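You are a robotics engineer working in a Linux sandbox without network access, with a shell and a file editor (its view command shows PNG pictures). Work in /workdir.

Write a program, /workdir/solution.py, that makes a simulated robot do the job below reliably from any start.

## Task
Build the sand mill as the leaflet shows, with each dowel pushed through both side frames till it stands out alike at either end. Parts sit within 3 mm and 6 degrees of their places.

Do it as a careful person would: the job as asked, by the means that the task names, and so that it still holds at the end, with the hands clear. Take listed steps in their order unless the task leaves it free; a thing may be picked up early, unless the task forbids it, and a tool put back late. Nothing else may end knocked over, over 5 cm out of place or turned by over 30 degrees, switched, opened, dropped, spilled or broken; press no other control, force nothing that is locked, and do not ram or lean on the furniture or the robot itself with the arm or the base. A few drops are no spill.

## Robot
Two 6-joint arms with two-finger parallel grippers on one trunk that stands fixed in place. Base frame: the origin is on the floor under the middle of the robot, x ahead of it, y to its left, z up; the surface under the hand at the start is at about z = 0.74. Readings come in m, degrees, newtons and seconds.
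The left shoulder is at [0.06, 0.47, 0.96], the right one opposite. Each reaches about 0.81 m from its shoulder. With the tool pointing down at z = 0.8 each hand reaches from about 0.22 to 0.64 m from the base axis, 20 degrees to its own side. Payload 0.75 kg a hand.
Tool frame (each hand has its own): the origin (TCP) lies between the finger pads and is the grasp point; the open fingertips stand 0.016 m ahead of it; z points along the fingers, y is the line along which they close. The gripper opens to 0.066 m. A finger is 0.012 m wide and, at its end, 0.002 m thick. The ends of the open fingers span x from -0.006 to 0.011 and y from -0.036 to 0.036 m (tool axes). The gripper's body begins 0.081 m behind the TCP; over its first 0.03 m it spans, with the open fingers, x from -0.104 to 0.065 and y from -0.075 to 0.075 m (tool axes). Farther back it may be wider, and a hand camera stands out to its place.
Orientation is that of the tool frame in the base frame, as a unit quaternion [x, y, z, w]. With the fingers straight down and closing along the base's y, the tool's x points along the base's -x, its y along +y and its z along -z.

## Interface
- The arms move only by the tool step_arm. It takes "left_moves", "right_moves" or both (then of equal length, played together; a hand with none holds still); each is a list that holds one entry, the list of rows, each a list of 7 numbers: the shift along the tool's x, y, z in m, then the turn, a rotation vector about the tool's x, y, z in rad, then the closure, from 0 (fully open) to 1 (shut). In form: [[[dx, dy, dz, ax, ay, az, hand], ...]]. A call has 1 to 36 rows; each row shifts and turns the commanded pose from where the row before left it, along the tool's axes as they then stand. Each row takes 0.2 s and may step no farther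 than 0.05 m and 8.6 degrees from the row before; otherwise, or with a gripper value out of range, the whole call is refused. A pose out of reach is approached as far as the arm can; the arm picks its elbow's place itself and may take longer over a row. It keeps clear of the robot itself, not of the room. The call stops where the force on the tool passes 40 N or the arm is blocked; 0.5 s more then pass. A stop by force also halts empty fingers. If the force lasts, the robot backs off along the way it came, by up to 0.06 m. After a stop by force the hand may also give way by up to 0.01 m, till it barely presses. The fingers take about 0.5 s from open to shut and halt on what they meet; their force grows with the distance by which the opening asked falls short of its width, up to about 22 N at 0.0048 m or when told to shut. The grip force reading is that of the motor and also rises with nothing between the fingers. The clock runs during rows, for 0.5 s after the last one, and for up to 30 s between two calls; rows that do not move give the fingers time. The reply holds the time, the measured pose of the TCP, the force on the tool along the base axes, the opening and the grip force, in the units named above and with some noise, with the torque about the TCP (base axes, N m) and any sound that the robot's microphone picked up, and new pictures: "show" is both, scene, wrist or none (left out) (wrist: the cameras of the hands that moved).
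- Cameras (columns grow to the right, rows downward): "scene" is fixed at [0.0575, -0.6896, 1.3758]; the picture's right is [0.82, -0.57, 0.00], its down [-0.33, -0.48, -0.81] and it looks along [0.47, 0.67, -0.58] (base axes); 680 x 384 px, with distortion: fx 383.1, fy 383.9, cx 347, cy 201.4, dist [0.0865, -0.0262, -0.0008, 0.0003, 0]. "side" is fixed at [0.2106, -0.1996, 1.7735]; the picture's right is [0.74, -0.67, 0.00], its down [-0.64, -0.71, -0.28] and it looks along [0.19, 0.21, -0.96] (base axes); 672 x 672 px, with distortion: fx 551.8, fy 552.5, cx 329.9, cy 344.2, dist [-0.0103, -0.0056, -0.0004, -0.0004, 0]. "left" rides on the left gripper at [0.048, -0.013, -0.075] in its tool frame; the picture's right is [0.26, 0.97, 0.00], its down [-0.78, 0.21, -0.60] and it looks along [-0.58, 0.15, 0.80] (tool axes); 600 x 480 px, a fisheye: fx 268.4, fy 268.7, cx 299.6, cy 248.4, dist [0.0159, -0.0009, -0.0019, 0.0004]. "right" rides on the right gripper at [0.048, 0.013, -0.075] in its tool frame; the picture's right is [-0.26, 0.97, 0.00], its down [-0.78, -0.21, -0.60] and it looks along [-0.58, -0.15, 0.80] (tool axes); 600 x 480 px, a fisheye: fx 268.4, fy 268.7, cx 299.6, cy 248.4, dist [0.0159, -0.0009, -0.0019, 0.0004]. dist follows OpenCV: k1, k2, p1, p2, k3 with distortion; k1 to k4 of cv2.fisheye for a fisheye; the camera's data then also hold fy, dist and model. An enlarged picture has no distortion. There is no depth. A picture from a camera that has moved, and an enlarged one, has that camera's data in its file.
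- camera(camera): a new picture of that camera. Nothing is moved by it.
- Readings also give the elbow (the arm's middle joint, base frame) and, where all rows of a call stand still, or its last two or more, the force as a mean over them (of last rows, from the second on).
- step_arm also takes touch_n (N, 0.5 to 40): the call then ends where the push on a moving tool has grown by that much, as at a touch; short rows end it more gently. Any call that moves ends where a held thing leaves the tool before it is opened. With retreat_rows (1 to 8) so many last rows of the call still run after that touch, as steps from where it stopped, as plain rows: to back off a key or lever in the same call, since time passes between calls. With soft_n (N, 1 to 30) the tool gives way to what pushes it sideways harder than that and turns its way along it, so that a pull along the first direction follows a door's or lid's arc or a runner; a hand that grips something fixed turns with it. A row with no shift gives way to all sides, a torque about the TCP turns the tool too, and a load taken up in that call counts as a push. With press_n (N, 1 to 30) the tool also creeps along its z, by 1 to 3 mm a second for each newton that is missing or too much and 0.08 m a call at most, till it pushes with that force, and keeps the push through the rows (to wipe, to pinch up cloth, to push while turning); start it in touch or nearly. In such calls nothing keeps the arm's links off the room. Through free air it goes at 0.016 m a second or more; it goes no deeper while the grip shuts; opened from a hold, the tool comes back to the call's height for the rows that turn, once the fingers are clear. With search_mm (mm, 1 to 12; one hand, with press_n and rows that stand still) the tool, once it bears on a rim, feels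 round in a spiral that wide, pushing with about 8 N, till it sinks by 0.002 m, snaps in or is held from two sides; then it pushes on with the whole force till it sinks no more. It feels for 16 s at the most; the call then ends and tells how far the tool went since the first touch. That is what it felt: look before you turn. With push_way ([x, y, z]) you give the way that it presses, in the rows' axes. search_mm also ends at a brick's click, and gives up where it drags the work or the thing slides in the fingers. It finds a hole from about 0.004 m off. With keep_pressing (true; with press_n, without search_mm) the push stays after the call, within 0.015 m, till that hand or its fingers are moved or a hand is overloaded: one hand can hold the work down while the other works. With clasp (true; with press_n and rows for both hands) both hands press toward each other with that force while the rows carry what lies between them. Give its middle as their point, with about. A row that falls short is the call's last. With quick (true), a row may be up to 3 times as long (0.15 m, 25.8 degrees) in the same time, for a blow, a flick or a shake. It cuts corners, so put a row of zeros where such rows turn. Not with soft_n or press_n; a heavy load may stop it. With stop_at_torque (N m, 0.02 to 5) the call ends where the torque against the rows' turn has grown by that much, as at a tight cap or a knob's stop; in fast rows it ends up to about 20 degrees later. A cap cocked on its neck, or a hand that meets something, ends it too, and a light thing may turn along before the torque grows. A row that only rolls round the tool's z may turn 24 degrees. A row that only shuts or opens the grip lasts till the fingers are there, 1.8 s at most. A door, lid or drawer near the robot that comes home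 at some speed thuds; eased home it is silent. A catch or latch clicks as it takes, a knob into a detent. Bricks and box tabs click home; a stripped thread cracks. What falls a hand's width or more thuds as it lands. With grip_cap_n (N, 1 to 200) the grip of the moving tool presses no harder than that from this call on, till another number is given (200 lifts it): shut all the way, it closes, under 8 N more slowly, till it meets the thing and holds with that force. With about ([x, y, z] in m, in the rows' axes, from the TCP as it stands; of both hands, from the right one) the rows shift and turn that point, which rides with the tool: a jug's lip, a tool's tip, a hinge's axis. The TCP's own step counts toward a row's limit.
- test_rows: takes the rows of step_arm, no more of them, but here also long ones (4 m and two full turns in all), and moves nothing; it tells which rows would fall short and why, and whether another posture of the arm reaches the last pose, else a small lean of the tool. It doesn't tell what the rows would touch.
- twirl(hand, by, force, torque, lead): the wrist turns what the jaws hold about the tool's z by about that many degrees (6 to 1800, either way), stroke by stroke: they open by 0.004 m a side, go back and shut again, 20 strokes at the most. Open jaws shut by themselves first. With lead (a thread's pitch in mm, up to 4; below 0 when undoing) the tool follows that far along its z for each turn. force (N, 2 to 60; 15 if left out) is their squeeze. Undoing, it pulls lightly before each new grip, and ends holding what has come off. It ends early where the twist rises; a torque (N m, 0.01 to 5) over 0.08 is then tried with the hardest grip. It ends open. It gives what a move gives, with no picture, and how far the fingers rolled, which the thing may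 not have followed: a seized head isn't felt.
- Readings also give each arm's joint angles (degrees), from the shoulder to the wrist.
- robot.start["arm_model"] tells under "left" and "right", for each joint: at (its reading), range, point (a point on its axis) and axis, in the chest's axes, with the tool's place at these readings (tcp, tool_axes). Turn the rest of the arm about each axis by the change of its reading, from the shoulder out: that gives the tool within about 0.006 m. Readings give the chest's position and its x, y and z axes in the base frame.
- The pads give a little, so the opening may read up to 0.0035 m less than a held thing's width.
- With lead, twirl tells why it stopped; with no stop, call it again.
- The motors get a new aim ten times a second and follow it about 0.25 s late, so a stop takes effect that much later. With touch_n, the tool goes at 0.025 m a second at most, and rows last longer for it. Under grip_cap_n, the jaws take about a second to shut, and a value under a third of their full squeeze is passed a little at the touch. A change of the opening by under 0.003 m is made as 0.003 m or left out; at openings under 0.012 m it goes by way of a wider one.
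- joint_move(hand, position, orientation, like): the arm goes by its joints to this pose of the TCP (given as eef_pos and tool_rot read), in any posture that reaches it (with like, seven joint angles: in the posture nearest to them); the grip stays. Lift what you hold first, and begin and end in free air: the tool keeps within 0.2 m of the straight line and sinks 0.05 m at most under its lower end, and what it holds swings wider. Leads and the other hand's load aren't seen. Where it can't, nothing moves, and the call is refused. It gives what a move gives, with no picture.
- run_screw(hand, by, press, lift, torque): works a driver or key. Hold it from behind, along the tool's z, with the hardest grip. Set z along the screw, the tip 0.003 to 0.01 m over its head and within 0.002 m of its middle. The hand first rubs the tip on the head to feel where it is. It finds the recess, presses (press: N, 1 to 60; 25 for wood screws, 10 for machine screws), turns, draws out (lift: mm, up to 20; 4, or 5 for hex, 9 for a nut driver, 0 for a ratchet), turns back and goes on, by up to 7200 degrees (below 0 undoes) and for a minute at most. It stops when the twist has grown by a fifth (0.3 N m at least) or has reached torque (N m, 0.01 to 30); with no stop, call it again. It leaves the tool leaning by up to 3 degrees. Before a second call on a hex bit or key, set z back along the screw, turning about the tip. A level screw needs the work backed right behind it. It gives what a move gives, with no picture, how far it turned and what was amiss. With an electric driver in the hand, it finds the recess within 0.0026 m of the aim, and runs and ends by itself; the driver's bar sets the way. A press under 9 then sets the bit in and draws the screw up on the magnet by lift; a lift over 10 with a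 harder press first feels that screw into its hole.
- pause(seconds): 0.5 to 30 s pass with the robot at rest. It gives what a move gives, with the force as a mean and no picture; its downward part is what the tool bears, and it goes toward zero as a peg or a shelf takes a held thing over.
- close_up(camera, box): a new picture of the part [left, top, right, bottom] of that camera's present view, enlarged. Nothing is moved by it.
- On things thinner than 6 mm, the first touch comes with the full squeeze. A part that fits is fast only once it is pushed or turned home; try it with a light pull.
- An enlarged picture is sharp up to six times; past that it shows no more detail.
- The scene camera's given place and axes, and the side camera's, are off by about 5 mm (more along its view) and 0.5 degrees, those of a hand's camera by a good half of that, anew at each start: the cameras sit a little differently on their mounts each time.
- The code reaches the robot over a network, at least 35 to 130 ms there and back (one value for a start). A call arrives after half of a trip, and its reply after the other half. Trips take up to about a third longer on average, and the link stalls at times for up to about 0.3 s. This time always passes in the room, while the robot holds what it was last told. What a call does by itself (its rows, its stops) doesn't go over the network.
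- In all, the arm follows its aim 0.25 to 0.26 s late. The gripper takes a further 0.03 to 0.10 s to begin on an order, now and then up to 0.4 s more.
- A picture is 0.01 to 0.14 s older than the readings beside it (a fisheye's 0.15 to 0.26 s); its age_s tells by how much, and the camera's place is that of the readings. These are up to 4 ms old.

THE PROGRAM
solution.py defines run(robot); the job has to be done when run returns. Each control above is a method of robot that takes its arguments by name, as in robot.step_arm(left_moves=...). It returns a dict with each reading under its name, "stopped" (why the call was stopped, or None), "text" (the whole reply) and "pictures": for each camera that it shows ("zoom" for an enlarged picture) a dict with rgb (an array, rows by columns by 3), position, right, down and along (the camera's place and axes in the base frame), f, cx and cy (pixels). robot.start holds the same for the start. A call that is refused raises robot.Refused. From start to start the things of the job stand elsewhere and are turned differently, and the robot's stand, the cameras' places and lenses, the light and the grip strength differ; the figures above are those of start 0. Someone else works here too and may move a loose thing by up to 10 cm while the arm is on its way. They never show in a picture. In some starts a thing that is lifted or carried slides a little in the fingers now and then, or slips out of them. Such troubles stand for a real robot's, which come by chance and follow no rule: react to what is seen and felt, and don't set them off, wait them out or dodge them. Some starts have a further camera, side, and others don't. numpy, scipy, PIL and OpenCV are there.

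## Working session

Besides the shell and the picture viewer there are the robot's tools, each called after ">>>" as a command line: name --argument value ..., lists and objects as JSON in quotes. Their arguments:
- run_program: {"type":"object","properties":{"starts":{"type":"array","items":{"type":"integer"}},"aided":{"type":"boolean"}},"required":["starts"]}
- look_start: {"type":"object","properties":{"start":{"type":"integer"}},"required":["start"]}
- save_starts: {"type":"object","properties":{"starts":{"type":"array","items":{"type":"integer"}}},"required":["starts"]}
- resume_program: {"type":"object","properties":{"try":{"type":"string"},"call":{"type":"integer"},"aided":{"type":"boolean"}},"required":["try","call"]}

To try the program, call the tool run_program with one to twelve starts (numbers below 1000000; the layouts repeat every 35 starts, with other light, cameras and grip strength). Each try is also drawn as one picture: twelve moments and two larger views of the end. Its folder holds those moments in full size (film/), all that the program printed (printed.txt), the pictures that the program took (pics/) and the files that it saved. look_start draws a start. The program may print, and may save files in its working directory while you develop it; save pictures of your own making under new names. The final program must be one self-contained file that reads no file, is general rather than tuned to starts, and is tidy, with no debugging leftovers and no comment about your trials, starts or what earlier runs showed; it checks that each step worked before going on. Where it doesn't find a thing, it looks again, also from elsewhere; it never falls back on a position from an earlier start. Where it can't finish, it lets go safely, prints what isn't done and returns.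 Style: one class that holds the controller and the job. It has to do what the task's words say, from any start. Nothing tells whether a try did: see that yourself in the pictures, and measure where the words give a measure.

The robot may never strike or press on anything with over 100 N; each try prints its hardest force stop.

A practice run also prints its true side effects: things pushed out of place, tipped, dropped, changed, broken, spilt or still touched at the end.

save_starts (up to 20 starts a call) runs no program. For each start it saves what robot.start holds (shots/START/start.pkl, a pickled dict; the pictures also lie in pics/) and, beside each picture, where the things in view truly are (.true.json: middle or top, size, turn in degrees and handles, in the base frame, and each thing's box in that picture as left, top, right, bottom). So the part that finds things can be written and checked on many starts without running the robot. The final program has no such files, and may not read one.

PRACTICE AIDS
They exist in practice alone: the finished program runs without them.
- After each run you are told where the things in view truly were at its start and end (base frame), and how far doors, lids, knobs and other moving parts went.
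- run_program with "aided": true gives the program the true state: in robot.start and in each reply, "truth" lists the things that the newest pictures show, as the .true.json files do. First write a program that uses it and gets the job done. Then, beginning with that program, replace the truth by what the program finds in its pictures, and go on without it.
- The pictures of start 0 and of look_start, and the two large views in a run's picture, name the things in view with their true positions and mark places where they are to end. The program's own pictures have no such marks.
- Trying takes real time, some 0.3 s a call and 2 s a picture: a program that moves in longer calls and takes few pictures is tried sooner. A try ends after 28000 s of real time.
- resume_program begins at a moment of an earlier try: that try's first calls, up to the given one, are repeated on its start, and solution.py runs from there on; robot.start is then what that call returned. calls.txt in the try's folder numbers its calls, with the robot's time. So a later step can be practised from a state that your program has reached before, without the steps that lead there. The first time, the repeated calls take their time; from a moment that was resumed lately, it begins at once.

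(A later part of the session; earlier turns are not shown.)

```bash
cd /workdir; ls; wc -l src/*.py dev/*.py
```

```text
dev
pics
runs
shots
solution.py
src
start0
tmp
tools_layout.py
tools_overview.py
   85 src/a_head.py
  221 src/b_shapes.py
  242 src/c_vision.py
  172 src/d_arm.py
   70 src/d_holds.py
  195 src/e_core.py
   41 src/f_sight.py
  116 src/g_plan.py
    6 dev/build.py
   16 dev/fit0.py
  101 dev/kin.py
   35 dev/lib.py
   15 dev/mont.py
   14 dev/ortho.py
   13 dev/truth.py
   24 dev/x_survey.py
 1366 total
```

```bash
cd /workdir; cat src/a_head.py src/b_shapes.py
```

```text
"""Builds the sand mill with two arms and their hand cameras.

Pictures are matched against models of the parts. One Kalman filter keeps the poses of all parts
together with the errors of both arms, so that each picture also calibrates the arm that took it.
"""
import cv2
import numpy as np
from scipy.sparse.csgraph import dijkstra
from scipy.spatial import ConvexHull
from scipy.spatial.transform import Rotation

cv2.setNumThreads(1)
MM = 1e-3
DEG = np.pi / 180
X, Y, Z = np.eye(3)
TABLE_TOP = 0.74


# ---------------------------------------------------------------- rigid motions
# Poses are 4 x 4 matrices; most of these functions also take stacks of them.

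def spin(axis, angle):
    """The turn about axis 0, 1 or 2."""
    turn = np.zeros(np.shape(angle) + (3, 3))
    a, b = (axis + 1) % 3, (axis + 2) % 3
    turn[..., axis, axis] = 1
    turn[..., a, a] = turn[..., b, b] = np.cos(angle)
    turn[..., b, a] = np.sin(angle)
    turn[..., a, b] = -turn[..., b, a]
    return turn


def pose(place=(0, 0, 0), turn=np.eye(3)):
    T = np.zeros(np.broadcast_shapes(np.shape(place)[:-1], turn.shape[:-2]) + (4, 4))
    T[..., :3, :3], T[..., :3, 3], T[..., 3, 3] = turn, place, 1
    return T


def shift(x=0, y=0, z=0):
    """A pure shift, given in millimetres."""
    return pose(np.stack(np.broadcast_arrays(x, y, z), -1) * MM)


def about(axis, degrees):
    return pose(turn=spin(axis, np.asarray(degrees) * DEG))


def inv(T):
    back = np.swapaxes(T[..., :3, :3], -1, -2)
    return pose(-(back @ T[..., :3, 3:])[..., 0], back)


def apply(T, points):
    moved = np.asarray(points) @ np.swapaxes(T[..., :3, :3], -1, -2)
    return moved + (T[..., :3, 3] if np.ndim(points) == 1 else T[..., None, :3, 3])


def exp(step):
    """The pose of a six-vector of shift and rotation vector."""
    return pose(step[..., :3], Rotation.from_rotvec(step[..., 3:]).as_matrix())


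def log(T):
    return np.concatenate([T[..., :3, 3], Rotation.from_matrix(T[..., :3, :3]).as_rotvec()], -1)


def adjoint(T):
    """Maps a small motion given in T's own axes to the axes that T is given in."""
    A = np.zeros((6, 6))
    A[:3, :3] = A[3:, 3:] = T[:3, :3]
    A[:3, 3:] = np.cross(T[:3, 3], T[:3, :3].T).T
    return A


def norm(v):
    return np.sqrt(np.einsum("...i,...i", v, v))


def unit(v):
    return v / np.maximum(norm(v), 1e-12)[..., None]


def spread(mm, degrees):
    """A six-by-six covariance from deviations of place and turn (one value or three each)."""
    return np.diag(np.r_[np.broadcast_to(mm, 3) * MM, np.broadcast_to(degrees, 3) * DEG] ** 2)


# ---------------------------------------------------------------- shapes of the parts
# Drawn in millimetres. A shape has samples of its edges (place, direction, and for each of the
# two faces that meet there its normal, width and material), cones for outlines that depend on
# the view, and convex solids for hiding and for clearance.

TABLE, TEAL, WOOD, BROWN, BLUE, YELLOW, RED, ORANGE, GREEN, WHITE, BEECH = range(11)
UPRIGHT = about(0, 90)


def edge_rows(points, along, face_a, face_b):
    columns = [points, along]
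    for normal, width, material in (face_a, face_b):
        columns += [normal, [width], [material]]
    return np.hstack([np.broadcast_to(c, (len(points), np.shape(c)[-1])) for c in columns])


def straight_edge(a, b, face_a, face_b, gap=3.0):
    a, b = np.array(a, float), np.array(b, float)
    count = max(1, round(np.linalg.norm(b - a) / gap))
    share = (np.arange(count)[:, None] + 1) / (count + 1)
    return edge_rows(a + share * (b - a), unit(b - a), face_a, face_b)


def round_edge(centre, radius, face_a, face_b, count=24):
    """A circle about z; each face's normal is given as (outward, upward)."""
    angle = (np.arange(count) + 0.5) * 2 * np.pi / count
    out = np.c_[np.cos(angle), np.sin(angle), 0 * angle]
    faces = [(unit(out * n[0] + Z * n[1]), w, m) for n, w, m in (face_a, face_b)]
    return edge_rows(centre + radius * out, np.cross(Z, out), *faces)


def cut_edges(path, levels, depth, face, side, width=10, gap=3.0):
    """Edges of a flat part along a path that has the material on its left; levels: (z, facing)."""
    rows = []
    for a, b in zip(path, path[1:]):
        out = unit(np.array([b[1] - a[1], a[0] - b[0], 0.0]))
        for z, facing in levels:
            rows.append(straight_edge((*a, z), (*b, z), (Z * facing, width, face), (out, depth, side), gap))
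    return rows


def outline(x0, x1, y0, y1, radius=0):
    if not radius:
        return [(x0, y0), (x1, y0), (x1, y1), (x0, y1), (x0, y0)]
    corners = [(x1 - radius, y0 + radius), (x1 - radius, y1 - radius),
               (x0 + radius, y1 - radius), (x0 + radius, y0 + radius)]
    path = [(x + radius * np.cos(a), y + radius * np.sin(a))
            for k, (x, y) in enumerate(corners) for a in (90 * k + np.arange(-90, 1, 30)) * DEG]
    return path + path[:1]


def window(x0, x1, y0, y1):
    return outline(x0, x1, y0, y1)[::-1]


def block(x0, x1, y0, y1, z0, z1):
    return np.array([(x, y, z) for x in (x0, x1) for y in (y0, y1) for z in (z0, z1)], float)


def turned(*profile, sides=12):
    return np.array([(r * np.cos(a), r * np.sin(a), z)
                     for r, z in profile for a in np.arange(sides) * 2 * np.pi / sides])


def solid(corners):
    """A convex body in metres, as its corners, its planes and a ball around it."""
    planes = np.unique(ConvexHull(corners).equations.round(7), axis=0)
    middle = (corners.min(0) + corners.max(0)) / 2
    return {"corners": corners, "planes": planes, "middle": middle,
            "radius": np.linalg.norm(corners - middle, axis=1).max()}


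def shape(rows, solids, cones=(), stand=np.eye(4), bulk=None, rounded=False):
    """Bulk is what others have to keep clear of: one box or cylinder around each of these bodies."""
    edges = np.vstack(rows) if rows else np.zeros((0, 16))
    for first in (0, 3, 6, 11):
        edges[:, first:first + 3] = edges[:, first:first + 3] @ stand[:3, :3].T
    edges[:, [0, 1, 2, 9, 14]] *= MM
    middles, sizes, points = [], [], []
    for corners in bulk or solids:
        middle, half = (corners.max(0) + corners.min(0)) / 2, np.ptp(corners, axis=0) / 2
        grid = np.stack(np.meshgrid(*[np.linspace(-1, 1, 2 + int(h / 11)) for h in half]), -1).reshape(-1, 3)
        grid = grid[np.abs(grid).max(1) == 1]
        if rounded:
            grid[:, :2] = unit(grid[:, :2]) * np.abs(grid[:, :2]).max(1, keepdims=True)
        middles.append(middle)
        sizes.append([*half, half[0] * rounded])
        points.append(middle + grid * half)
    return {"edges": edges, "cones": cones, "stand": stand, "solids": [solid(apply(stand, s) * MM) for s in solids],
            "boxes": stand @ pose(np.array(middles) * MM), "sizes": np.array(sizes) * MM,
            "points": apply(stand, np.vstack(points) * MM)}


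def base_shape():
    rim = outline(-102, 102, -56, 56, 10)
    rows = cut_edges(rim, [(0, 1)], 18, TEAL, BROWN, gap=5) + cut_edges(rim, [(-18, -1)], 18, WOOD, BROWN, gap=10)
    rows += cut_edges(window(-54.6, 54.6, -19.6, 19.6), [(0, 1)], 12, TEAL, BROWN, gap=4)
    for x in (-74, 74):
        for y in (-25, 25):
            rows += cut_edges(window(x - 12.2, x + 12.2, y - 3.2, y + 3.2), [(0, 1)], 6, TEAL, BROWN)
    walls = [(-100, 100, 19.6, 55), (-100, 100, -55, -19.6), (54.6, 101, -50, 50), (-101, -54.6, -50, 50)]
    return shape(rows, [block(*w, -18, 0) for w in walls] + [block(-55, 55, -20, 20, -18, -12)])


def tray_shape():
    rim = outline(-54, 54, -19, 19)
    rows = cut_edges(rim, [(26.5, 1)], 26, WHITE, WHITE, width=2.5) + cut_edges(rim, [(1, -1)], 26, WHITE, WHITE, gap=6)
    rows += cut_edges(window(-51.4, 51.4, -16.4, 16.4), [(26.5, 1)], 24, WHITE, WHITE, width=2.5, gap=5)
    rows += [straight_edge((x, y, 0), (x, y, 27), (X * np.sign(x), 30, WHITE), (Y * np.sign(y), 30, WHITE))
             for x, y in rim[:4]]
    walls = [(-54, 54, 16.5, 19), (-54, 54, -19, -16.5), (51.5, 54, -19, 19), (-54, -51.5, -19, 19)]
    return shape(rows, [block(*w, 0, 27) for w in walls] + [block(-54, 54, -19, 19, 0, 2.5)])


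def frame_shape():
    paths = [[(-86, 161), (-86, 140), (-90, 140), (-90, 0), (-86, 0), (-86, -6)],
             [(-62, -6), (-62, 0), (62, 0), (62, -6)],
             [(86, -6), (86, 0), (90, 0), (90, 140), (86, 140), (86, 161)],
             [(62, 161), (62, 140), (58, 140), (58, 67), (0, 67), (0, 107), (-58, 107),
              (-58, 140), (-62, 140), (-62, 161)],
             window(-58, 58, 16, 36), window(-58, -13, 49, 77)]
    rows = [r for path in paths for r in cut_edges(path, [(3, 1), (-3, -1)], 6, WOOD, BROWN, gap=4)]
    solids = [block(-58, 58, 0, 16, -3, 3), block(-58, 58, 36, 49, -3, 3), block(-13, 58, 49, 67, -3, 3),
              block(-13, 0, 67, 77, -3, 3), block(-58, 0, 77, 107, -3, 3)]
    for x, height in HOLES.values():
        rows += [round_edge((x, height, 3 * s), 5.3, ((0, s), 6, WOOD), ((-1, 0), 6, BROWN), 16) for s in (1, -1)]
    for x in (-74, 74):
        solids += [block(x - 16, x + 16, 0, 140, -3, 3),
                   np.vstack([block(x - 12, x + 12, -6, 161, -3, 3), block(x - 9, x + 9, -11, 167, -1, 1)])]
        for end, up in ((167, 1), (-11, -1)):
            rows += [straight_edge((x - 9, end, s), (x + 9, end, s), (unit(Z * 3 * s + Y * up), 6, WOOD),
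                                   (Y * up, 2, WOOD)) for s in (1, -1)]
    return shape(rows, solids, stand=UPRIGHT)


def deck_shape():
    pad = outline(54, 94, -36, 36, 6)
    half = [(54, -27)] + pad[12:16] + pad[:12] + [(54, 27), (-54, 27)]
    rows = []
    for s in (1, -1):
        path = [(s * x, s * y) for x, y in half]
        rows += cut_edges(path, [(6, 1)], 6, BLUE, BROWN, gap=4) + cut_edges(path, [(0, -1)], 6, WOOD, BROWN, gap=8)
        for y in (-25, 25):
            rows += cut_edges(window(74 * s - 12.3, 74 * s + 12.3, y - 3.3, y + 3.3), [(6, 1)], 6, BLUE, BROWN, 7)
    rows.append(round_edge((-14, 0, 6), 17.3, ((0, 1), 9, BLUE), ((-1, 0), 6, BROWN), 32))
    pieces = [(-55, 55, 17, 27), (-55, 55, -27, -17), (-55, -29, -17, 17), (1, 55, -17, 17), (55, 93, -35, 35), (-93, -55, -35, 35)]
    return shape(rows, [block(*piece, 0, 6) for piece in pieces])


def turned_shape(profile, rims, material, solids, stand=np.eye(4), rows=(), bulk=None):
    """A part turned about z. The profile (radius, height) runs up its outside and down its inside."""
    faces = [((z1 - z0, r0 - r1), np.hypot(r1 - r0, z1 - z0), material)
             for (r0, z0), (r1, z1) in zip(profile, profile[1:])]
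    rows = list(rows) + [round_edge((0, 0, profile[k][1]), profile[k][0], faces[k - 1], faces[k],
                                    max(16, int(1.6 * profile[k][0]))) for k in rims]
    cones = [(*a, *b, material) for a, b in zip(profile, profile[1:]) if b[1] > a[1] + 2]
    return shape(rows, solids, cones, stand, bulk, rounded=True)


def dowel_shape():
    profile = [(0, -48), (3.5, -48), (5, -45), (5, 45), (3.5, 48), (0, 48)]
    return turned_shape(profile, (1, 4), BEECH, [turned(*profile[1:5], sides=8)], UPRIGHT)


def hopper_shape():
    profile = [(0, 0), (15, 0), (17, 3), (17, 12), (20, 12), (27, 28), (27, 44), (24, 44), (24, 28)]
    return turned_shape(profile, (1, 6, 7), ORANGE, [turned(*profile[1:4]), turned(*profile[4:7], sides=16)])


def sieve_shape():
    profile = [(0, 0), (21.5, 0), (23.5, 3), (23.5, 7), (27, 7), (27, 21), (24, 21), (24, 9)]
    return turned_shape(profile, (1, 4, 5, 6), GREEN, [turned(*profile[1:4]), turned(*profile[4:6], sides=16)])


def wheel_shape(colour):
    """Eight paddles on a hub. The clear discs beside them hardly show in a picture."""
    rows, hub = [], turned((10, -20), (10, 20), sides=8)
    solids = [hub]
    for k in range(8):
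        out, across = spin(2, 45 * k * DEG)[:, :2].T
        for s in (1, -1):
            flank, tip = (across * s, 15, colour), (out, 2, colour)
            inner, outer = 13 * out + 1.1 * s * across, 27.7 * out + 1.1 * s * across
            rows.append(straight_edge(outer - 17 * Z, outer + 17 * Z, flank, tip, 4))
            rows += [straight_edge(inner + 17 * e * Z, outer + 17 * e * Z, flank, (e * Z, 2, colour), 4) for e in (1, -1)]
        solids.append(block(0, 27.7, -1.1, 1.1, -17, 17) @ spin(2, 45 * k * DEG).T)
    profile = [(5.5, -18), (7, -20), (10, -20), (10, 20), (7, 20), (5.5, 18)]
    wheel = turned_shape(profile, (2, 3), colour, solids, UPRIGHT, rows, [hub, turned((28, -19), (28, 19))])
    return dict(wheel, cones=())


def board_shape(length, width, thick, radius, height):
    rim = outline(-length / 2, length / 2, -width / 2, width / 2, radius)
    rows = cut_edges(rim, [(thick, 1), (0, -1)], thick, WOOD, BROWN, gap=6)
    return shape(rows, [block(1 - length / 2, length / 2 - 1, 1 - width / 2, width / 2 - 1, 0, thick)],
                 bulk=[block(-length / 2, length / 2, -width / 2, width / 2, 0, height)])


def rest_shape():
    """The dowels' rest: a board between two notched rails."""
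    rails = [(-90, 90, 25, 31), (-90, 90, -31, -25)]
    tops = [outline(max(x - 16, -88), min(x + 16, 88), y - 3, y + 3) for x in range(-88, 89, 44) for y in (-28, 28)]
    rows = [row for top in tops for row in cut_edges(top, [(16, 1)], 12, BROWN, WOOD, 6, 5)[::2]]
    rows += [straight_edge((x, -25, 4), (x, 25, 4), (Z, 20, WOOD), (X * np.sign(x), 4, BROWN), 6) for x in (-88, 88)]
    return shape(rows, [block(-88, 88, -25, 25, 0, 4)] + [block(*rail, 0, 9) for rail in rails],
                 bulk=[block(-88, 88, -25, 25, 0, 4)] + [block(*rail, 0, 16) for rail in rails])


def leaflet_shape():
    rows = cut_edges(outline(0, 350, -206.5, 206.5), [(0, 1)], 1, WHITE, WHITE, width=20, gap=12)
    return shape(rows, [block(0, 350, -206, 206, -12, 0)], stand=about(1, -43))


HOLES = {"low axle": (25, 55), "high axle": (-25, 95), "low pin": (74, 152), "high pin": (-74, 152)}
SHAPES = {"base": base_shape(), "tray": tray_shape(), "frame": frame_shape(), "deck": deck_shape(),
          "dowel": dowel_shape(), "hopper": hopper_shape(), "sieve": sieve_shape(),
          "yellow": wheel_shape(YELLOW), "red": wheel_shape(RED), "rack": board_shape(196, 96, 18, 8, 18),
          "cradle": board_shape(160, 60, 4, 5, 10), "rest": rest_shape(), "leaflet": leaflet_shape(),
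          "prop": shape([], [block(-60, 60, -25, 25, 0, 11)])}
```

```bash
cd /workdir; cat src/c_vision.py src/d_arm.py
```

```text
# ---------------------------------------------------------------- pictures

# Each material's colour beside the table's, as log(red / green), log(blue / green) and log(brightness);
# then the direction in which its saturation varies, and the deviations along it, across it and in brightness.
COLOURS = np.float32([
    [0.00, 0.00, -0.05, 0, 0.03, 0.03, 0.25],
    [-0.62, -0.13, -0.27, 0, 0.16, 0.04, 0.22],
    [0.25, -0.38, -0.15, -58, 0.10, 0.04, 0.33],
    [0.29, -0.30, -0.95, -52, 0.16, 0.07, 0.38],
    [-0.18, 0.43, -0.53, -50, 0.12, 0.06, 0.22],
    [0.29, -1.25, -0.35, -86, 0.55, 0.05, 0.32],
    [1.08, -0.07, -0.80, 0, 0.42, 0.06, 0.36],
    [0.66, -0.72, -0.50, -68, 0.45, 0.09, 0.45],
    [-0.62, -0.62, -0.80, 45, 0.36, 0.10, 0.50],
    [0.12, -0.14, -0.05, -50, 0.05, 0.03, 0.30],
    [0.34, -0.49, -0.28, -60, 0.09, 0.04, 0.38]])
WHITENING = np.float32(spin(2, -COLOURS[:, 3] * DEG) / COLOURS[:, 4:, None])


def tones(rgb):
    """The three colour measures of each pixel."""
    level = np.log(cv2.GaussianBlur(rgb.astype(np.float32), (0, 0), 0.6) + 10)
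    return cv2.transform(level, np.float32([[1, -1, 0], [0, -1, 1], [0.3, 0.5, 0.2]]))


def likeness(tone, material):
    """From 0 to 1: how well these colours suit the material (one for all, or one each)."""
    off = tone - COLOURS[material, :3]
    off = np.einsum("ijk,ik->ij", WHITENING[material], off) if np.ndim(material) else off @ WHITENING[material].T
    return 1 / (1 + np.einsum("...i,...i", off, off) / 8) ** 2


def project(picture, points):
    """Pixels of points that are given in the camera's axes."""
    x, y, z = np.moveaxis(points, -1, 0)
    k = picture.get("dist")
    if picture.get("model") == "fisheye":
        side = np.maximum(np.hypot(x, y), 1e-9)
        angle = np.arctan2(side, z)
        scale = angle * np.polyval([*k[::-1], 1], angle ** 2) / side
        x, y = x * scale, y * scale
    else:
        x, y = x / np.maximum(z, 1e-3), y / np.maximum(z, 1e-3)
        if k is not None:
            r2 = np.minimum(x * x + y * y, 2)
            scale = np.polyval([k[4], k[1], k[0], 1], r2)
            x, y = (x * scale + 2 * k[2] * x * y + k[3] * (r2 + 2 * x * x),
                    y * scale + 2 * k[3] * x * y + k[2] * (r2 + 2 * y * y))
    return np.stack([x * picture["f"] + picture["cx"], y * picture.get("fy", picture["f"]) + picture["cy"]], -1)


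def rays(picture, pixels):
    """Unit directions, in the camera's axes, through these pixels."""
    flat = (np.asarray(pixels, float) - [picture["cx"], picture["cy"]]) / [picture["f"], picture.get("fy", picture["f"])]
    k = picture.get("dist")
    if picture.get("model") == "fisheye":
        angle = seen = np.linalg.norm(flat, axis=-1, keepdims=True)
        for _ in range(3):
            angle = seen / np.polyval([*k[::-1], 1], angle ** 2)
        return np.concatenate([unit(flat) * np.sin(angle), np.cos(angle)], -1)
    true = flat
    for _ in range(0 if k is None else 4):
        true = flat / np.polyval([k[4], k[1], k[0], 1], (true ** 2).sum(-1, keepdims=True))
    return unit(np.concatenate([true, np.ones_like(true[..., :1])], -1))


def in_view(picture, points, border=4):
    pixels = project(picture, points)
    size = np.array(picture["rgb"].shape[1::-1])
    ahead = points[..., 2] > 0.4 * np.linalg.norm(points, axis=-1)
    return ahead & (pixels >= border).all(-1) & (pixels < size - border).all(-1)


def hidden(points, bodies):
    """Which points (camera's axes) lie behind one of the bodies: (solids, pose, margin)."""
    behind = np.zeros(len(points), bool)
    ways = unit(points)
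    for solids, T, margin in bodies:
        eye = -T[:3, 3] @ T[:3, :3]
        for body in solids:
            middle = apply(T, body["middle"])
            along = ways @ middle
            near = np.flatnonzero((middle @ middle - along ** 2 < (body["radius"] + max(margin, 0)) ** 2) & ~behind)
            if not len(near):
                continue
            normals = body["planes"][:, :3]
            rate = points[near] @ T[:3, :3] @ normals.T
            cross = (margin - body["planes"][:, 3] - normals @ eye) / np.where(rate == 0, 1e-12, rate)
            enter = np.where(rate < 0, cross, 0).max(1)
            leave = np.where(rate >= 0, cross, 1).min(1)
            behind[near] = enter < np.minimum(leave, 1)
    return behind


def cone_edges(form, eye):
    """Edge samples along the outlines that a turned part shows to an eye (in the part's axes)."""
    stand = form["stand"][:3, :3]
    eye = eye @ stand / MM
    rows = [form["edges"]]
    for r0, z0, r1, z1, material in form["cones"]:
        slope = (r1 - r0) / (z1 - z0)
        cosine = (r0 + slope * (eye[2] - z0)) / max(np.hypot(eye[0], eye[1]), 1e-6)
        for s in (1, -1) if abs(cosine) < 0.98 else ():
            out, across = spin(2, np.arctan2(eye[1], eye[0]) + s * np.arccos(cosine))[:, :2].T
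            normal = unit(out - slope * Z)
            front, back = (stand @ (normal - 0.2 * s * across), 6 * r0 * MM, material), (
                stand @ (normal + 0.2 * s * across), 0, material)
            line = straight_edge(stand @ (r0 * out + z0 * Z), stand @ (r1 * out + z1 * Z), front, back, 2)
            line[:, :3] *= MM
            rows.append(line)
    return np.vstack(rows)


def marks(picture, form, T, bodies, most=500):
    """The edge samples that a part at pose T (camera's axes) shows in a picture."""
    eye = -T[:3, 3] @ T[:3, :3]
    edges = cone_edges(form, eye)
    sight = eye - edges[:, :3]
    faces = edges[:, 6:].reshape(-1, 2, 5)
    across = unit(np.cross(edges[:, 3:6], sight))
    facing = np.einsum("ijk,ik->ij", faces[..., :3], sight) > 0
    inward = unit(np.einsum("ijk,ijk->ij", faces[..., :3], faces[:, ::-1, :3])[..., None] * faces[..., :3]
                  - faces[:, ::-1, :3])
    reach = np.einsum("ijk,ik->ij", inward, across) * faces[..., 3]
    width = np.abs(reach) * facing * picture["f"] / np.linalg.norm(sight, axis=1)[:, None]
    points = apply(T, edges[:, :3])
    keep = np.flatnonzero((width.max(1) > 2) & in_view(picture, points))
    keep = keep[~hidden(points[keep], [(form["solids"], T, -0.3 * MM), *bodies])]
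    if len(keep) < 8:
        return None
    keep = keep[np.linspace(0, len(keep) - 1, min(most, len(keep))).astype(int)]
    edges, faces, points, width = edges[keep], faces[keep], points[keep], width[keep]
    index, first = np.arange(len(keep)), width.argmax(1)
    pixel = project(picture, points)
    rate = np.stack([project(picture, points + 1e-5 * axis) - pixel for axis in T[:3, :3].T], -1) / 1e-5
    along = unit(np.einsum("ijk,ik->ij", rate, edges[:, 3:6]))
    normal = np.c_[along[:, 1], -along[:, 0]]
    push = np.einsum("ij,ijk->ik", normal, rate)
    away = -np.sign(np.einsum("ij,ij->i", push, inward[keep, first]))[:, None]
    push, other = push * away, width[index, 1 - first]
    return {"point": edges[:, :3], "pixel": pixel, "normal": normal * away,
            "rate": np.c_[push, np.cross(edges[:, :3], push)],
            "inner": faces[index, first, 4].astype(int),
            "outer": np.where(other > 3, faces[index, 1 - first, 4], -1).astype(int),
            "weight": np.where((other > 0.5) & (other < 2.5), 0.4, 1.0)}


def edge_scores(picture, seen, reach):
    """Across each edge sample, pixel by pixel: how much it looks like that edge, and the exact offset."""
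    normal = seen["normal"]
    steps = np.arange(-reach - 3, reach + 4)[None, :, None]
    line = seen["pixel"][:, None] + steps * normal[:, None]
    tone = sum(cv2.remap(picture["tone"], (line + k * (normal[:, ::-1] * [1, -1])[:, None]).astype(np.float32),
                         None, cv2.INTER_LINEAR, borderMode=cv2.BORDER_REPLICATE) for k in (-1.5, 0, 1.5)) / 3
    level = np.exp(tone @ np.float32([[0.7, -0.3, -0.3], [-0.2, -0.2, 0.8], [1, 1, 1]]))
    change = np.linalg.norm(level[:, 2:] - level[:, :-2], axis=2)
    before, here, after = change[:, 1:-3], change[:, 2:-2], change[:, 3:-1]
    peak = (here >= before) & (here > after)
    offset = np.arange(-reach, reach + 1) + peak * (after - before) / np.maximum(2 * (2 * here - before - after), 1e-6)
    row, at = np.nonzero(peak & (here > 0.02))
    inner = likeness((tone[row, at + 1] + tone[row, at]) / 2, seen["inner"][row])
    outside = (tone[row, at + 5] + tone[row, at + 6]) / 2
    outer = np.where(seen["outer"][row] >= 0, likeness(outside, seen["outer"][row]), 0.6)
    contrast = (here[row, at] / np.linalg.norm(level[row, at + 3], axis=1)) ** 2
    score = np.zeros(here.shape, np.float32)
    score[row, at] = contrast / (contrast + 0.06 ** 2) * np.minimum(2 * inner, 1) * np.minimum(0.15 + 1.7 * outer, 1)
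    return score, offset


def soften(score, width):
    """Lets each peak reach sideways, falling off over about that many pixels."""
    soft = score.copy()
    for k in range(1, min(int(2 * width) + 1, score.shape[1])):
        fall = np.float32(np.exp(-0.5 * (k / width) ** 2))
        np.maximum(soft[:, k:], score[:, :-k] * fall, out=soft[:, k:])
        np.maximum(soft[:, :-k], score[:, k:] * fall, out=soft[:, :-k])
    return soft


def best_step(seen, score, root, dice):
    """The small motion, drawn from the spread root @ root.T, that lays most samples on edges."""
    reach = score.shape[1] // 2
    rate = (seen["rate"] @ root).astype(np.float32)
    rows = np.arange(len(rate)) * score.shape[1]
    mean, scatter = np.zeros(6), 1.3 * np.eye(6)
    for count in (900, 400, 300, 300):
        tries = mean + dice.standard_normal((count, 6)) @ scatter.T
        tries[0] = mean
        width = np.clip(0.2 * np.linalg.norm(rate @ scatter, axis=1).mean(), 1.0, 6.0)
        at = np.clip(np.rint(tries.astype(np.float32) @ rate.T) + reach, 0, 2 * reach).astype(np.int32)
        merit = soften(score, width).ravel()[at + rows].mean(1) - 0.002 * (tries ** 2).sum(1)
        elite = tries[np.argsort(-merit)[:16]]
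        mean = elite[0]
        scatter = np.linalg.cholesky(0.5 * np.cov(elite.T) + 0.04 * scatter @ scatter.T)
    return root @ mean


def fit(picture, form, T, doubt, bodies=(), rounds=3):
    """Lays a part onto a picture, from a guess T (camera's axes) with covariance doubt (part's axes).

    Gives the pose, the share of edge samples that were found, their number, and what the edges alone
    say about a small motion from that pose (information matrix and vector)."""
    dice = np.random.default_rng(0)
    guess, prior = T, np.linalg.inv(doubt)
    root = np.linalg.cholesky(doubt)
    for turn in range(rounds):
        seen = marks(picture, form, T, bodies, 250 if turn < rounds - 1 else 600)
        if seen is None:
            return None
        sway = np.linalg.norm(seen["rate"] @ root, axis=1)
        reach = int(np.clip(3 * np.percentile(sway, 80) + 3, 5, 110))
        score, offset = edge_scores(picture, seen, reach)
        step = best_step(seen, score, root, dice) if reach > 6 else np.zeros(6)
        rate, index, drift = seen["rate"], np.arange(len(score)), log(inv(guess) @ T)
        for width in (2.5, 1.8, 1.3, 1.0, 0.8, 0.7):
            miss = offset - (rate @ step)[:, None]
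            pull = score * np.exp(-0.5 * np.minimum((miss / width) ** 2, 50))
            at = pull.argmax(1)
            weight = pull[index, at] * seen["weight"]
            weight = weight / (0.5 ** 2 * max(1, weight.sum() / 40))
            matrix, vector = (rate.T * weight) @ rate, (rate.T * weight) @ offset[index, at]
            step = np.linalg.solve(matrix + prior, vector - prior @ drift)
        T = T @ exp(step)
        root = np.linalg.cholesky(np.linalg.inv(prior + matrix * 0.003 * 20 ** turn))
    found = score[index, at] * (np.abs(offset[index, at] - rate @ step) < 1.2)
    return {"pose": T, "share": np.average(found, weights=seen["weight"]), "count": len(found),
            "matrix": matrix, "vector": vector - matrix @ step, "seen": seen, "found": found,
            "miss": offset[index, at] - rate @ step}


def table_tone(picture, tone, camera):
    """The commonest colour among the pixels that look onto the table, the dark gripper aside."""
    grid = np.stack(np.meshgrid(np.linspace(0.27, 0.65, 60), np.linspace(-0.5, 0.5, 120), TABLE_TOP), -1).reshape(-1, 3)
    points = apply(inv(camera), grid)
    column, row = project(picture, points[in_view(picture, points)]).T.astype(int)
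    samples = tone[row, column]
    samples = samples[samples[:, 2] > np.percentile(samples[:, 2], 90) - 0.6]
    some = samples[::max(1, len(samples) // 200)]
    close = norm((samples - some[:, None]) / [0.04, 0.04, 0.15]) < 1
    return samples[close[close.sum(1).argmax()]].mean(0)


# ---------------------------------------------------------------- the arms

HANDS = ("left", "right")
OTHER = {"left": "right", "right": "left"}
SIDE = {"left": 1, "right": -1}
JOINT_SIGNS = {"left": np.array([-1, 1, 1, -1, 1, -1]), "right": np.ones(6)}
# The range that is used: inside the stops, and clear of a straight elbow and a straight wrist.
JOINT_LOW = np.array([-170, -99, 22, -170, 15, -170]) * DEG
JOINT_HIGH = np.array([170, 66, 170, 170, 121, 170]) * DEG
UPPER_ARM, FOREARM, HAND = np.array([0.05955, 0, 0.3]), 0.3, 0.1997
FULL_OPENING = 66


def chain(q):
    """Each joint's axes, the elbow, the wrist and the tool's pose, all seen from the shoulder."""
    turns = [spin(2, q[..., 0])]
    for joint, axis in enumerate((1, 1, 2, 1, 2), 1):
        turns.append(turns[-1] @ spin(axis, q[..., joint]))
    elbow = turns[1] @ UPPER_ARM
    wrist = elbow + FOREARM * turns[2][..., 2]
    return turns, elbow, wrist, pose(wrist + HAND * turns[5][..., 2], turns[5])


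def forward(q):
    return chain(q)[3]


def jacobian(q):
    """How the tool moves, in its own axes, with each joint."""
    turns, elbow, wrist, T = chain(q)
    axes = np.array([turn[:, axis] for turn, axis in zip(turns, (2, 1, 1, 2, 1, 2))])
    levers = T[:3, 3] - np.array([0 * elbow, 0 * elbow, elbow, wrist, wrist, wrist])
    return np.c_[np.cross(axes, levers) @ T[:3, :3], axes @ T[:3, :3]].T


def backward(T):
    """The posture for a pose of the tool; not a number where the arm is too short."""
    wrist = T[..., :3, 3] - HAND * T[..., :3, 2]
    upper, kink = norm(UPPER_ARM), np.arctan2(UPPER_ARM[0], UPPER_ARM[2])
    cosine = (norm(wrist) ** 2 - upper ** 2 - FOREARM ** 2) / (2 * upper * FOREARM)
    bend = np.arccos(np.where(np.abs(cosine) < 1, cosine, np.nan))
    waist = np.arctan2(wrist[..., 1], wrist[..., 0])
    shoulder = (np.arctan2(norm(wrist[..., :2]), wrist[..., 2]) - kink
                - np.arctan2(FOREARM * np.sin(bend), upper + FOREARM * np.cos(bend)))
    M = spin(1, -shoulder - bend - kink) @ spin(2, -waist) @ T[..., :3, :3]
    return np.stack([waist, shoulder, bend + kink, np.arctan2(M[..., 1, 2], M[..., 0, 2]),
                     np.arccos(np.clip(M[..., 2, 2], -1, 1)), np.arctan2(M[..., 2, 1], -M[..., 2, 0])], -1)


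def strain(q):
    """A cost that grows toward the ends of the joints' range; infinite beyond them."""
    room = np.nan_to_num(np.minimum(q - JOINT_LOW, JOINT_HIGH - q), nan=-1)
    near = np.maximum(1 - room / (np.array([20, 12, 25, 25, 20, 25]) * DEG), 0)
    return np.where(room.min(-1) < 0, np.inf, (near ** 2).sum(-1))


def servo_slack(q):
    """How far each soft joint sags from its aim, and how far its friction lets it trail."""
    turns, elbow, wrist, T = chain(q)
    weights = ((elbow / 2, 7.8, 2), ((elbow + wrist) / 2, 6.9, 4), (0.55 * wrist + 0.45 * T[..., :3, 3], 7.8, 6))
    torque = np.zeros(q.shape)
    for joint, (axis, pivot) in enumerate(((1, 0), (1, elbow), (2, wrist), (1, wrist)), 1):
        for place, weight, joints in weights:
            if joint < joints:
                torque[..., joint] -= weight * np.cross(turns[joint][..., axis], place - pivot)[..., 2]
    return (torque * [0, 0.165, 0.143, 0.5, 0.5, 0] * DEG,
            (np.abs(torque) * [0, 0.12, 0.115, 0, 0, 0] + [0.14, 0.03, 0.03, 0.15, 0.2, 0.1]) * DEG)


def finger_section(depth):
    """Across a finger, that many millimetres behind its tip: x from and to, y from and to."""
    half, middle = np.interp(depth, (0, 66, 74), (5.5, 27.5, 19)), np.interp(depth, (0, 66), (3.5, 0.5))
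    return middle - half, middle + half, 0.1 * min(depth, 66), np.interp(depth, (0, 49, 66), (2, 23.6, 25.5))


def finger_balls():
    balls = []
    for depth in (1.5, 5, 10, 16, 24, 34, 46, 60, 76):
        x0, x1, y0, y1 = finger_section(depth)
        radius = (y1 - y0) / 2
        count = 1 + int(np.ceil((x1 - x0 - 2 * radius) / (radius + 4)))
        balls += [(x, y0 + radius, 16 - depth, radius) for x in np.linspace(x0 + radius, x1 - radius, count)]
    return np.array(balls)


def finger_shape(sign):
    depths = (0, 20, 49, 66, 88)
    return shape([], [np.vstack([block(*finger_section(d), 16 - d, 16 - d) for d in ends]) * [1, sign, 1]
                      for ends in zip(depths, depths[1:])])


def palm_shape(sign):
    return shape([], [block(-20, 20, -75, 75, -100, -73), block(47, 66, -10 - 13 * sign, 10 - 13 * sign, -95, -75),
                      block(-104, -55, -21, 21, -133, -90), block(-55, 0, -15, 15, -135, -105),
                      block(-30, 30, -32, 32, -220, -100)])


FINGER_BALLS = finger_balls()
FINGERS = {sign: finger_shape(sign) for sign in (1, -1)}
PALMS = {hand: palm_shape(SIDE[hand]) for hand in HANDS}
LINK = shape([], [block(-30, 45, -35, 35, -20, 300)])
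FURNITURE = shape([], [block(100, 1100, -900, 900, 700, 740), block(-200, 172, -620, 620, 770, 835),
                       block(-40, 140, 380, 560, 835, 1000), block(-40, 140, -560, -380, 835, 1000)])


def hand_balls(hand, opening):
    """Balls (x, y, z, radius; tool axes, metres) that fill the gripper, opened that many millimetres."""
    finger = FINGER_BALLS + [0, opening / 2, 0, 0]
    palm = [(x, y, -87, 16) for x in (-7, 7) for y in np.linspace(-62, 62, 7)]
    palm += [(x, y, z, 14) for x in (-91, -68) for y in (-9, 9) for z in (-103, -120)]
    palm += [(56, -13 * SIDE[hand], -85, 16), (33, 0, -88, 9), (-40, 0, -122, 17)]
    palm += [(0, 0, z, 36) for z in (-128, -165, -200)]
    return np.vstack([finger, finger * [1, -1, 1, 1], palm]) * MM


def box_gaps(points, boxes):
    """The distance of each point from the nearest of the boxes (negative inside)."""
    poses, sizes = boxes
    flat = points.reshape(-1, 3).astype(np.float32)
    low, high = flat.min(0), flat.max(0)
    reach = (np.abs(poses[:, :3, :3]) @ sizes[:, :3, None])[..., 0] + 0.08
    near = ((poses[:, :3, 3] + reach > low) & (poses[:, :3, 3] - reach < high)).all(1)
    gaps = np.full(len(flat), 0.08, np.float32)
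    for back, (a, b, c, radius) in zip(inv(poses[near]).astype(np.float32), sizes[near].astype(np.float32)):
        x, y, z = np.abs(back[:3, :3] @ flat.T + back[:3, 3:])
        x, y, z = x - (a - radius), y - (b - radius), z - c
        side = np.hypot(np.maximum(x, 0), np.maximum(y, 0)) + np.minimum(np.maximum(x, y), 0) - radius
        np.minimum(gaps, np.hypot(np.maximum(side, 0), np.maximum(z, 0)) + np.minimum(np.maximum(side, z), 0), gaps)
    return gaps.reshape(points.shape[:-1])


def boxes_of(shapes):
    return np.concatenate([T @ form["boxes"] for form, T in shapes]), np.concatenate([form["sizes"] for form, _ in shapes])


def hand_shapes(hand, tool, opening):
    return [*((FINGERS[s], tool @ shift(y=s * opening / 2)) for s in (1, -1)), (PALMS[hand], tool)]


def pace(path, speed=1.0):
    """The running length of a path of postures, in rows at that share of the full speed."""
    T = forward(path)
    steps = np.maximum(norm(np.diff(T[:, :3, 3], axis=0)) / 0.036, np.abs(np.diff(path, axis=0)).max(1) / (8 * DEG))
    steps = np.maximum(steps, norm(log(inv(T[:-1]) @ T[1:])[:, 3:]) / (7 * DEG))
    return np.r_[0, np.cumsum(steps)] / speed


def resample(path, lengths, at):
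    return np.stack([np.interp(at, lengths, joint) for joint in path.T], -1)


def between(a, b, count):
    return a + np.linspace(0, 1, count)[:, None] * (b - a)


def straight(A, B, count):
    """Poses along the straight line from A to B."""
    share = np.linspace(0, 1, count)[:, None]
    turn = Rotation.from_rotvec(share * log(inv(A) @ B)[3:]).as_matrix()
    return pose(A[:3, 3] + share * (B - A)[:3, 3], A[:3, :3] @ turn)


def pointing(azimuth, tilt, roll):
    """The tool leaning from straight down toward an azimuth; at roll 0 its camera is on the upper side."""
    return about(2, azimuth) @ about(1, -np.asarray(tilt)) @ about(0, 180) @ about(2, roll)


def backing(tool, line):
    """The vector along that line which leads back from the tool."""
    return line * -np.sign(tool[..., :3, 2] @ line)[..., None]
```

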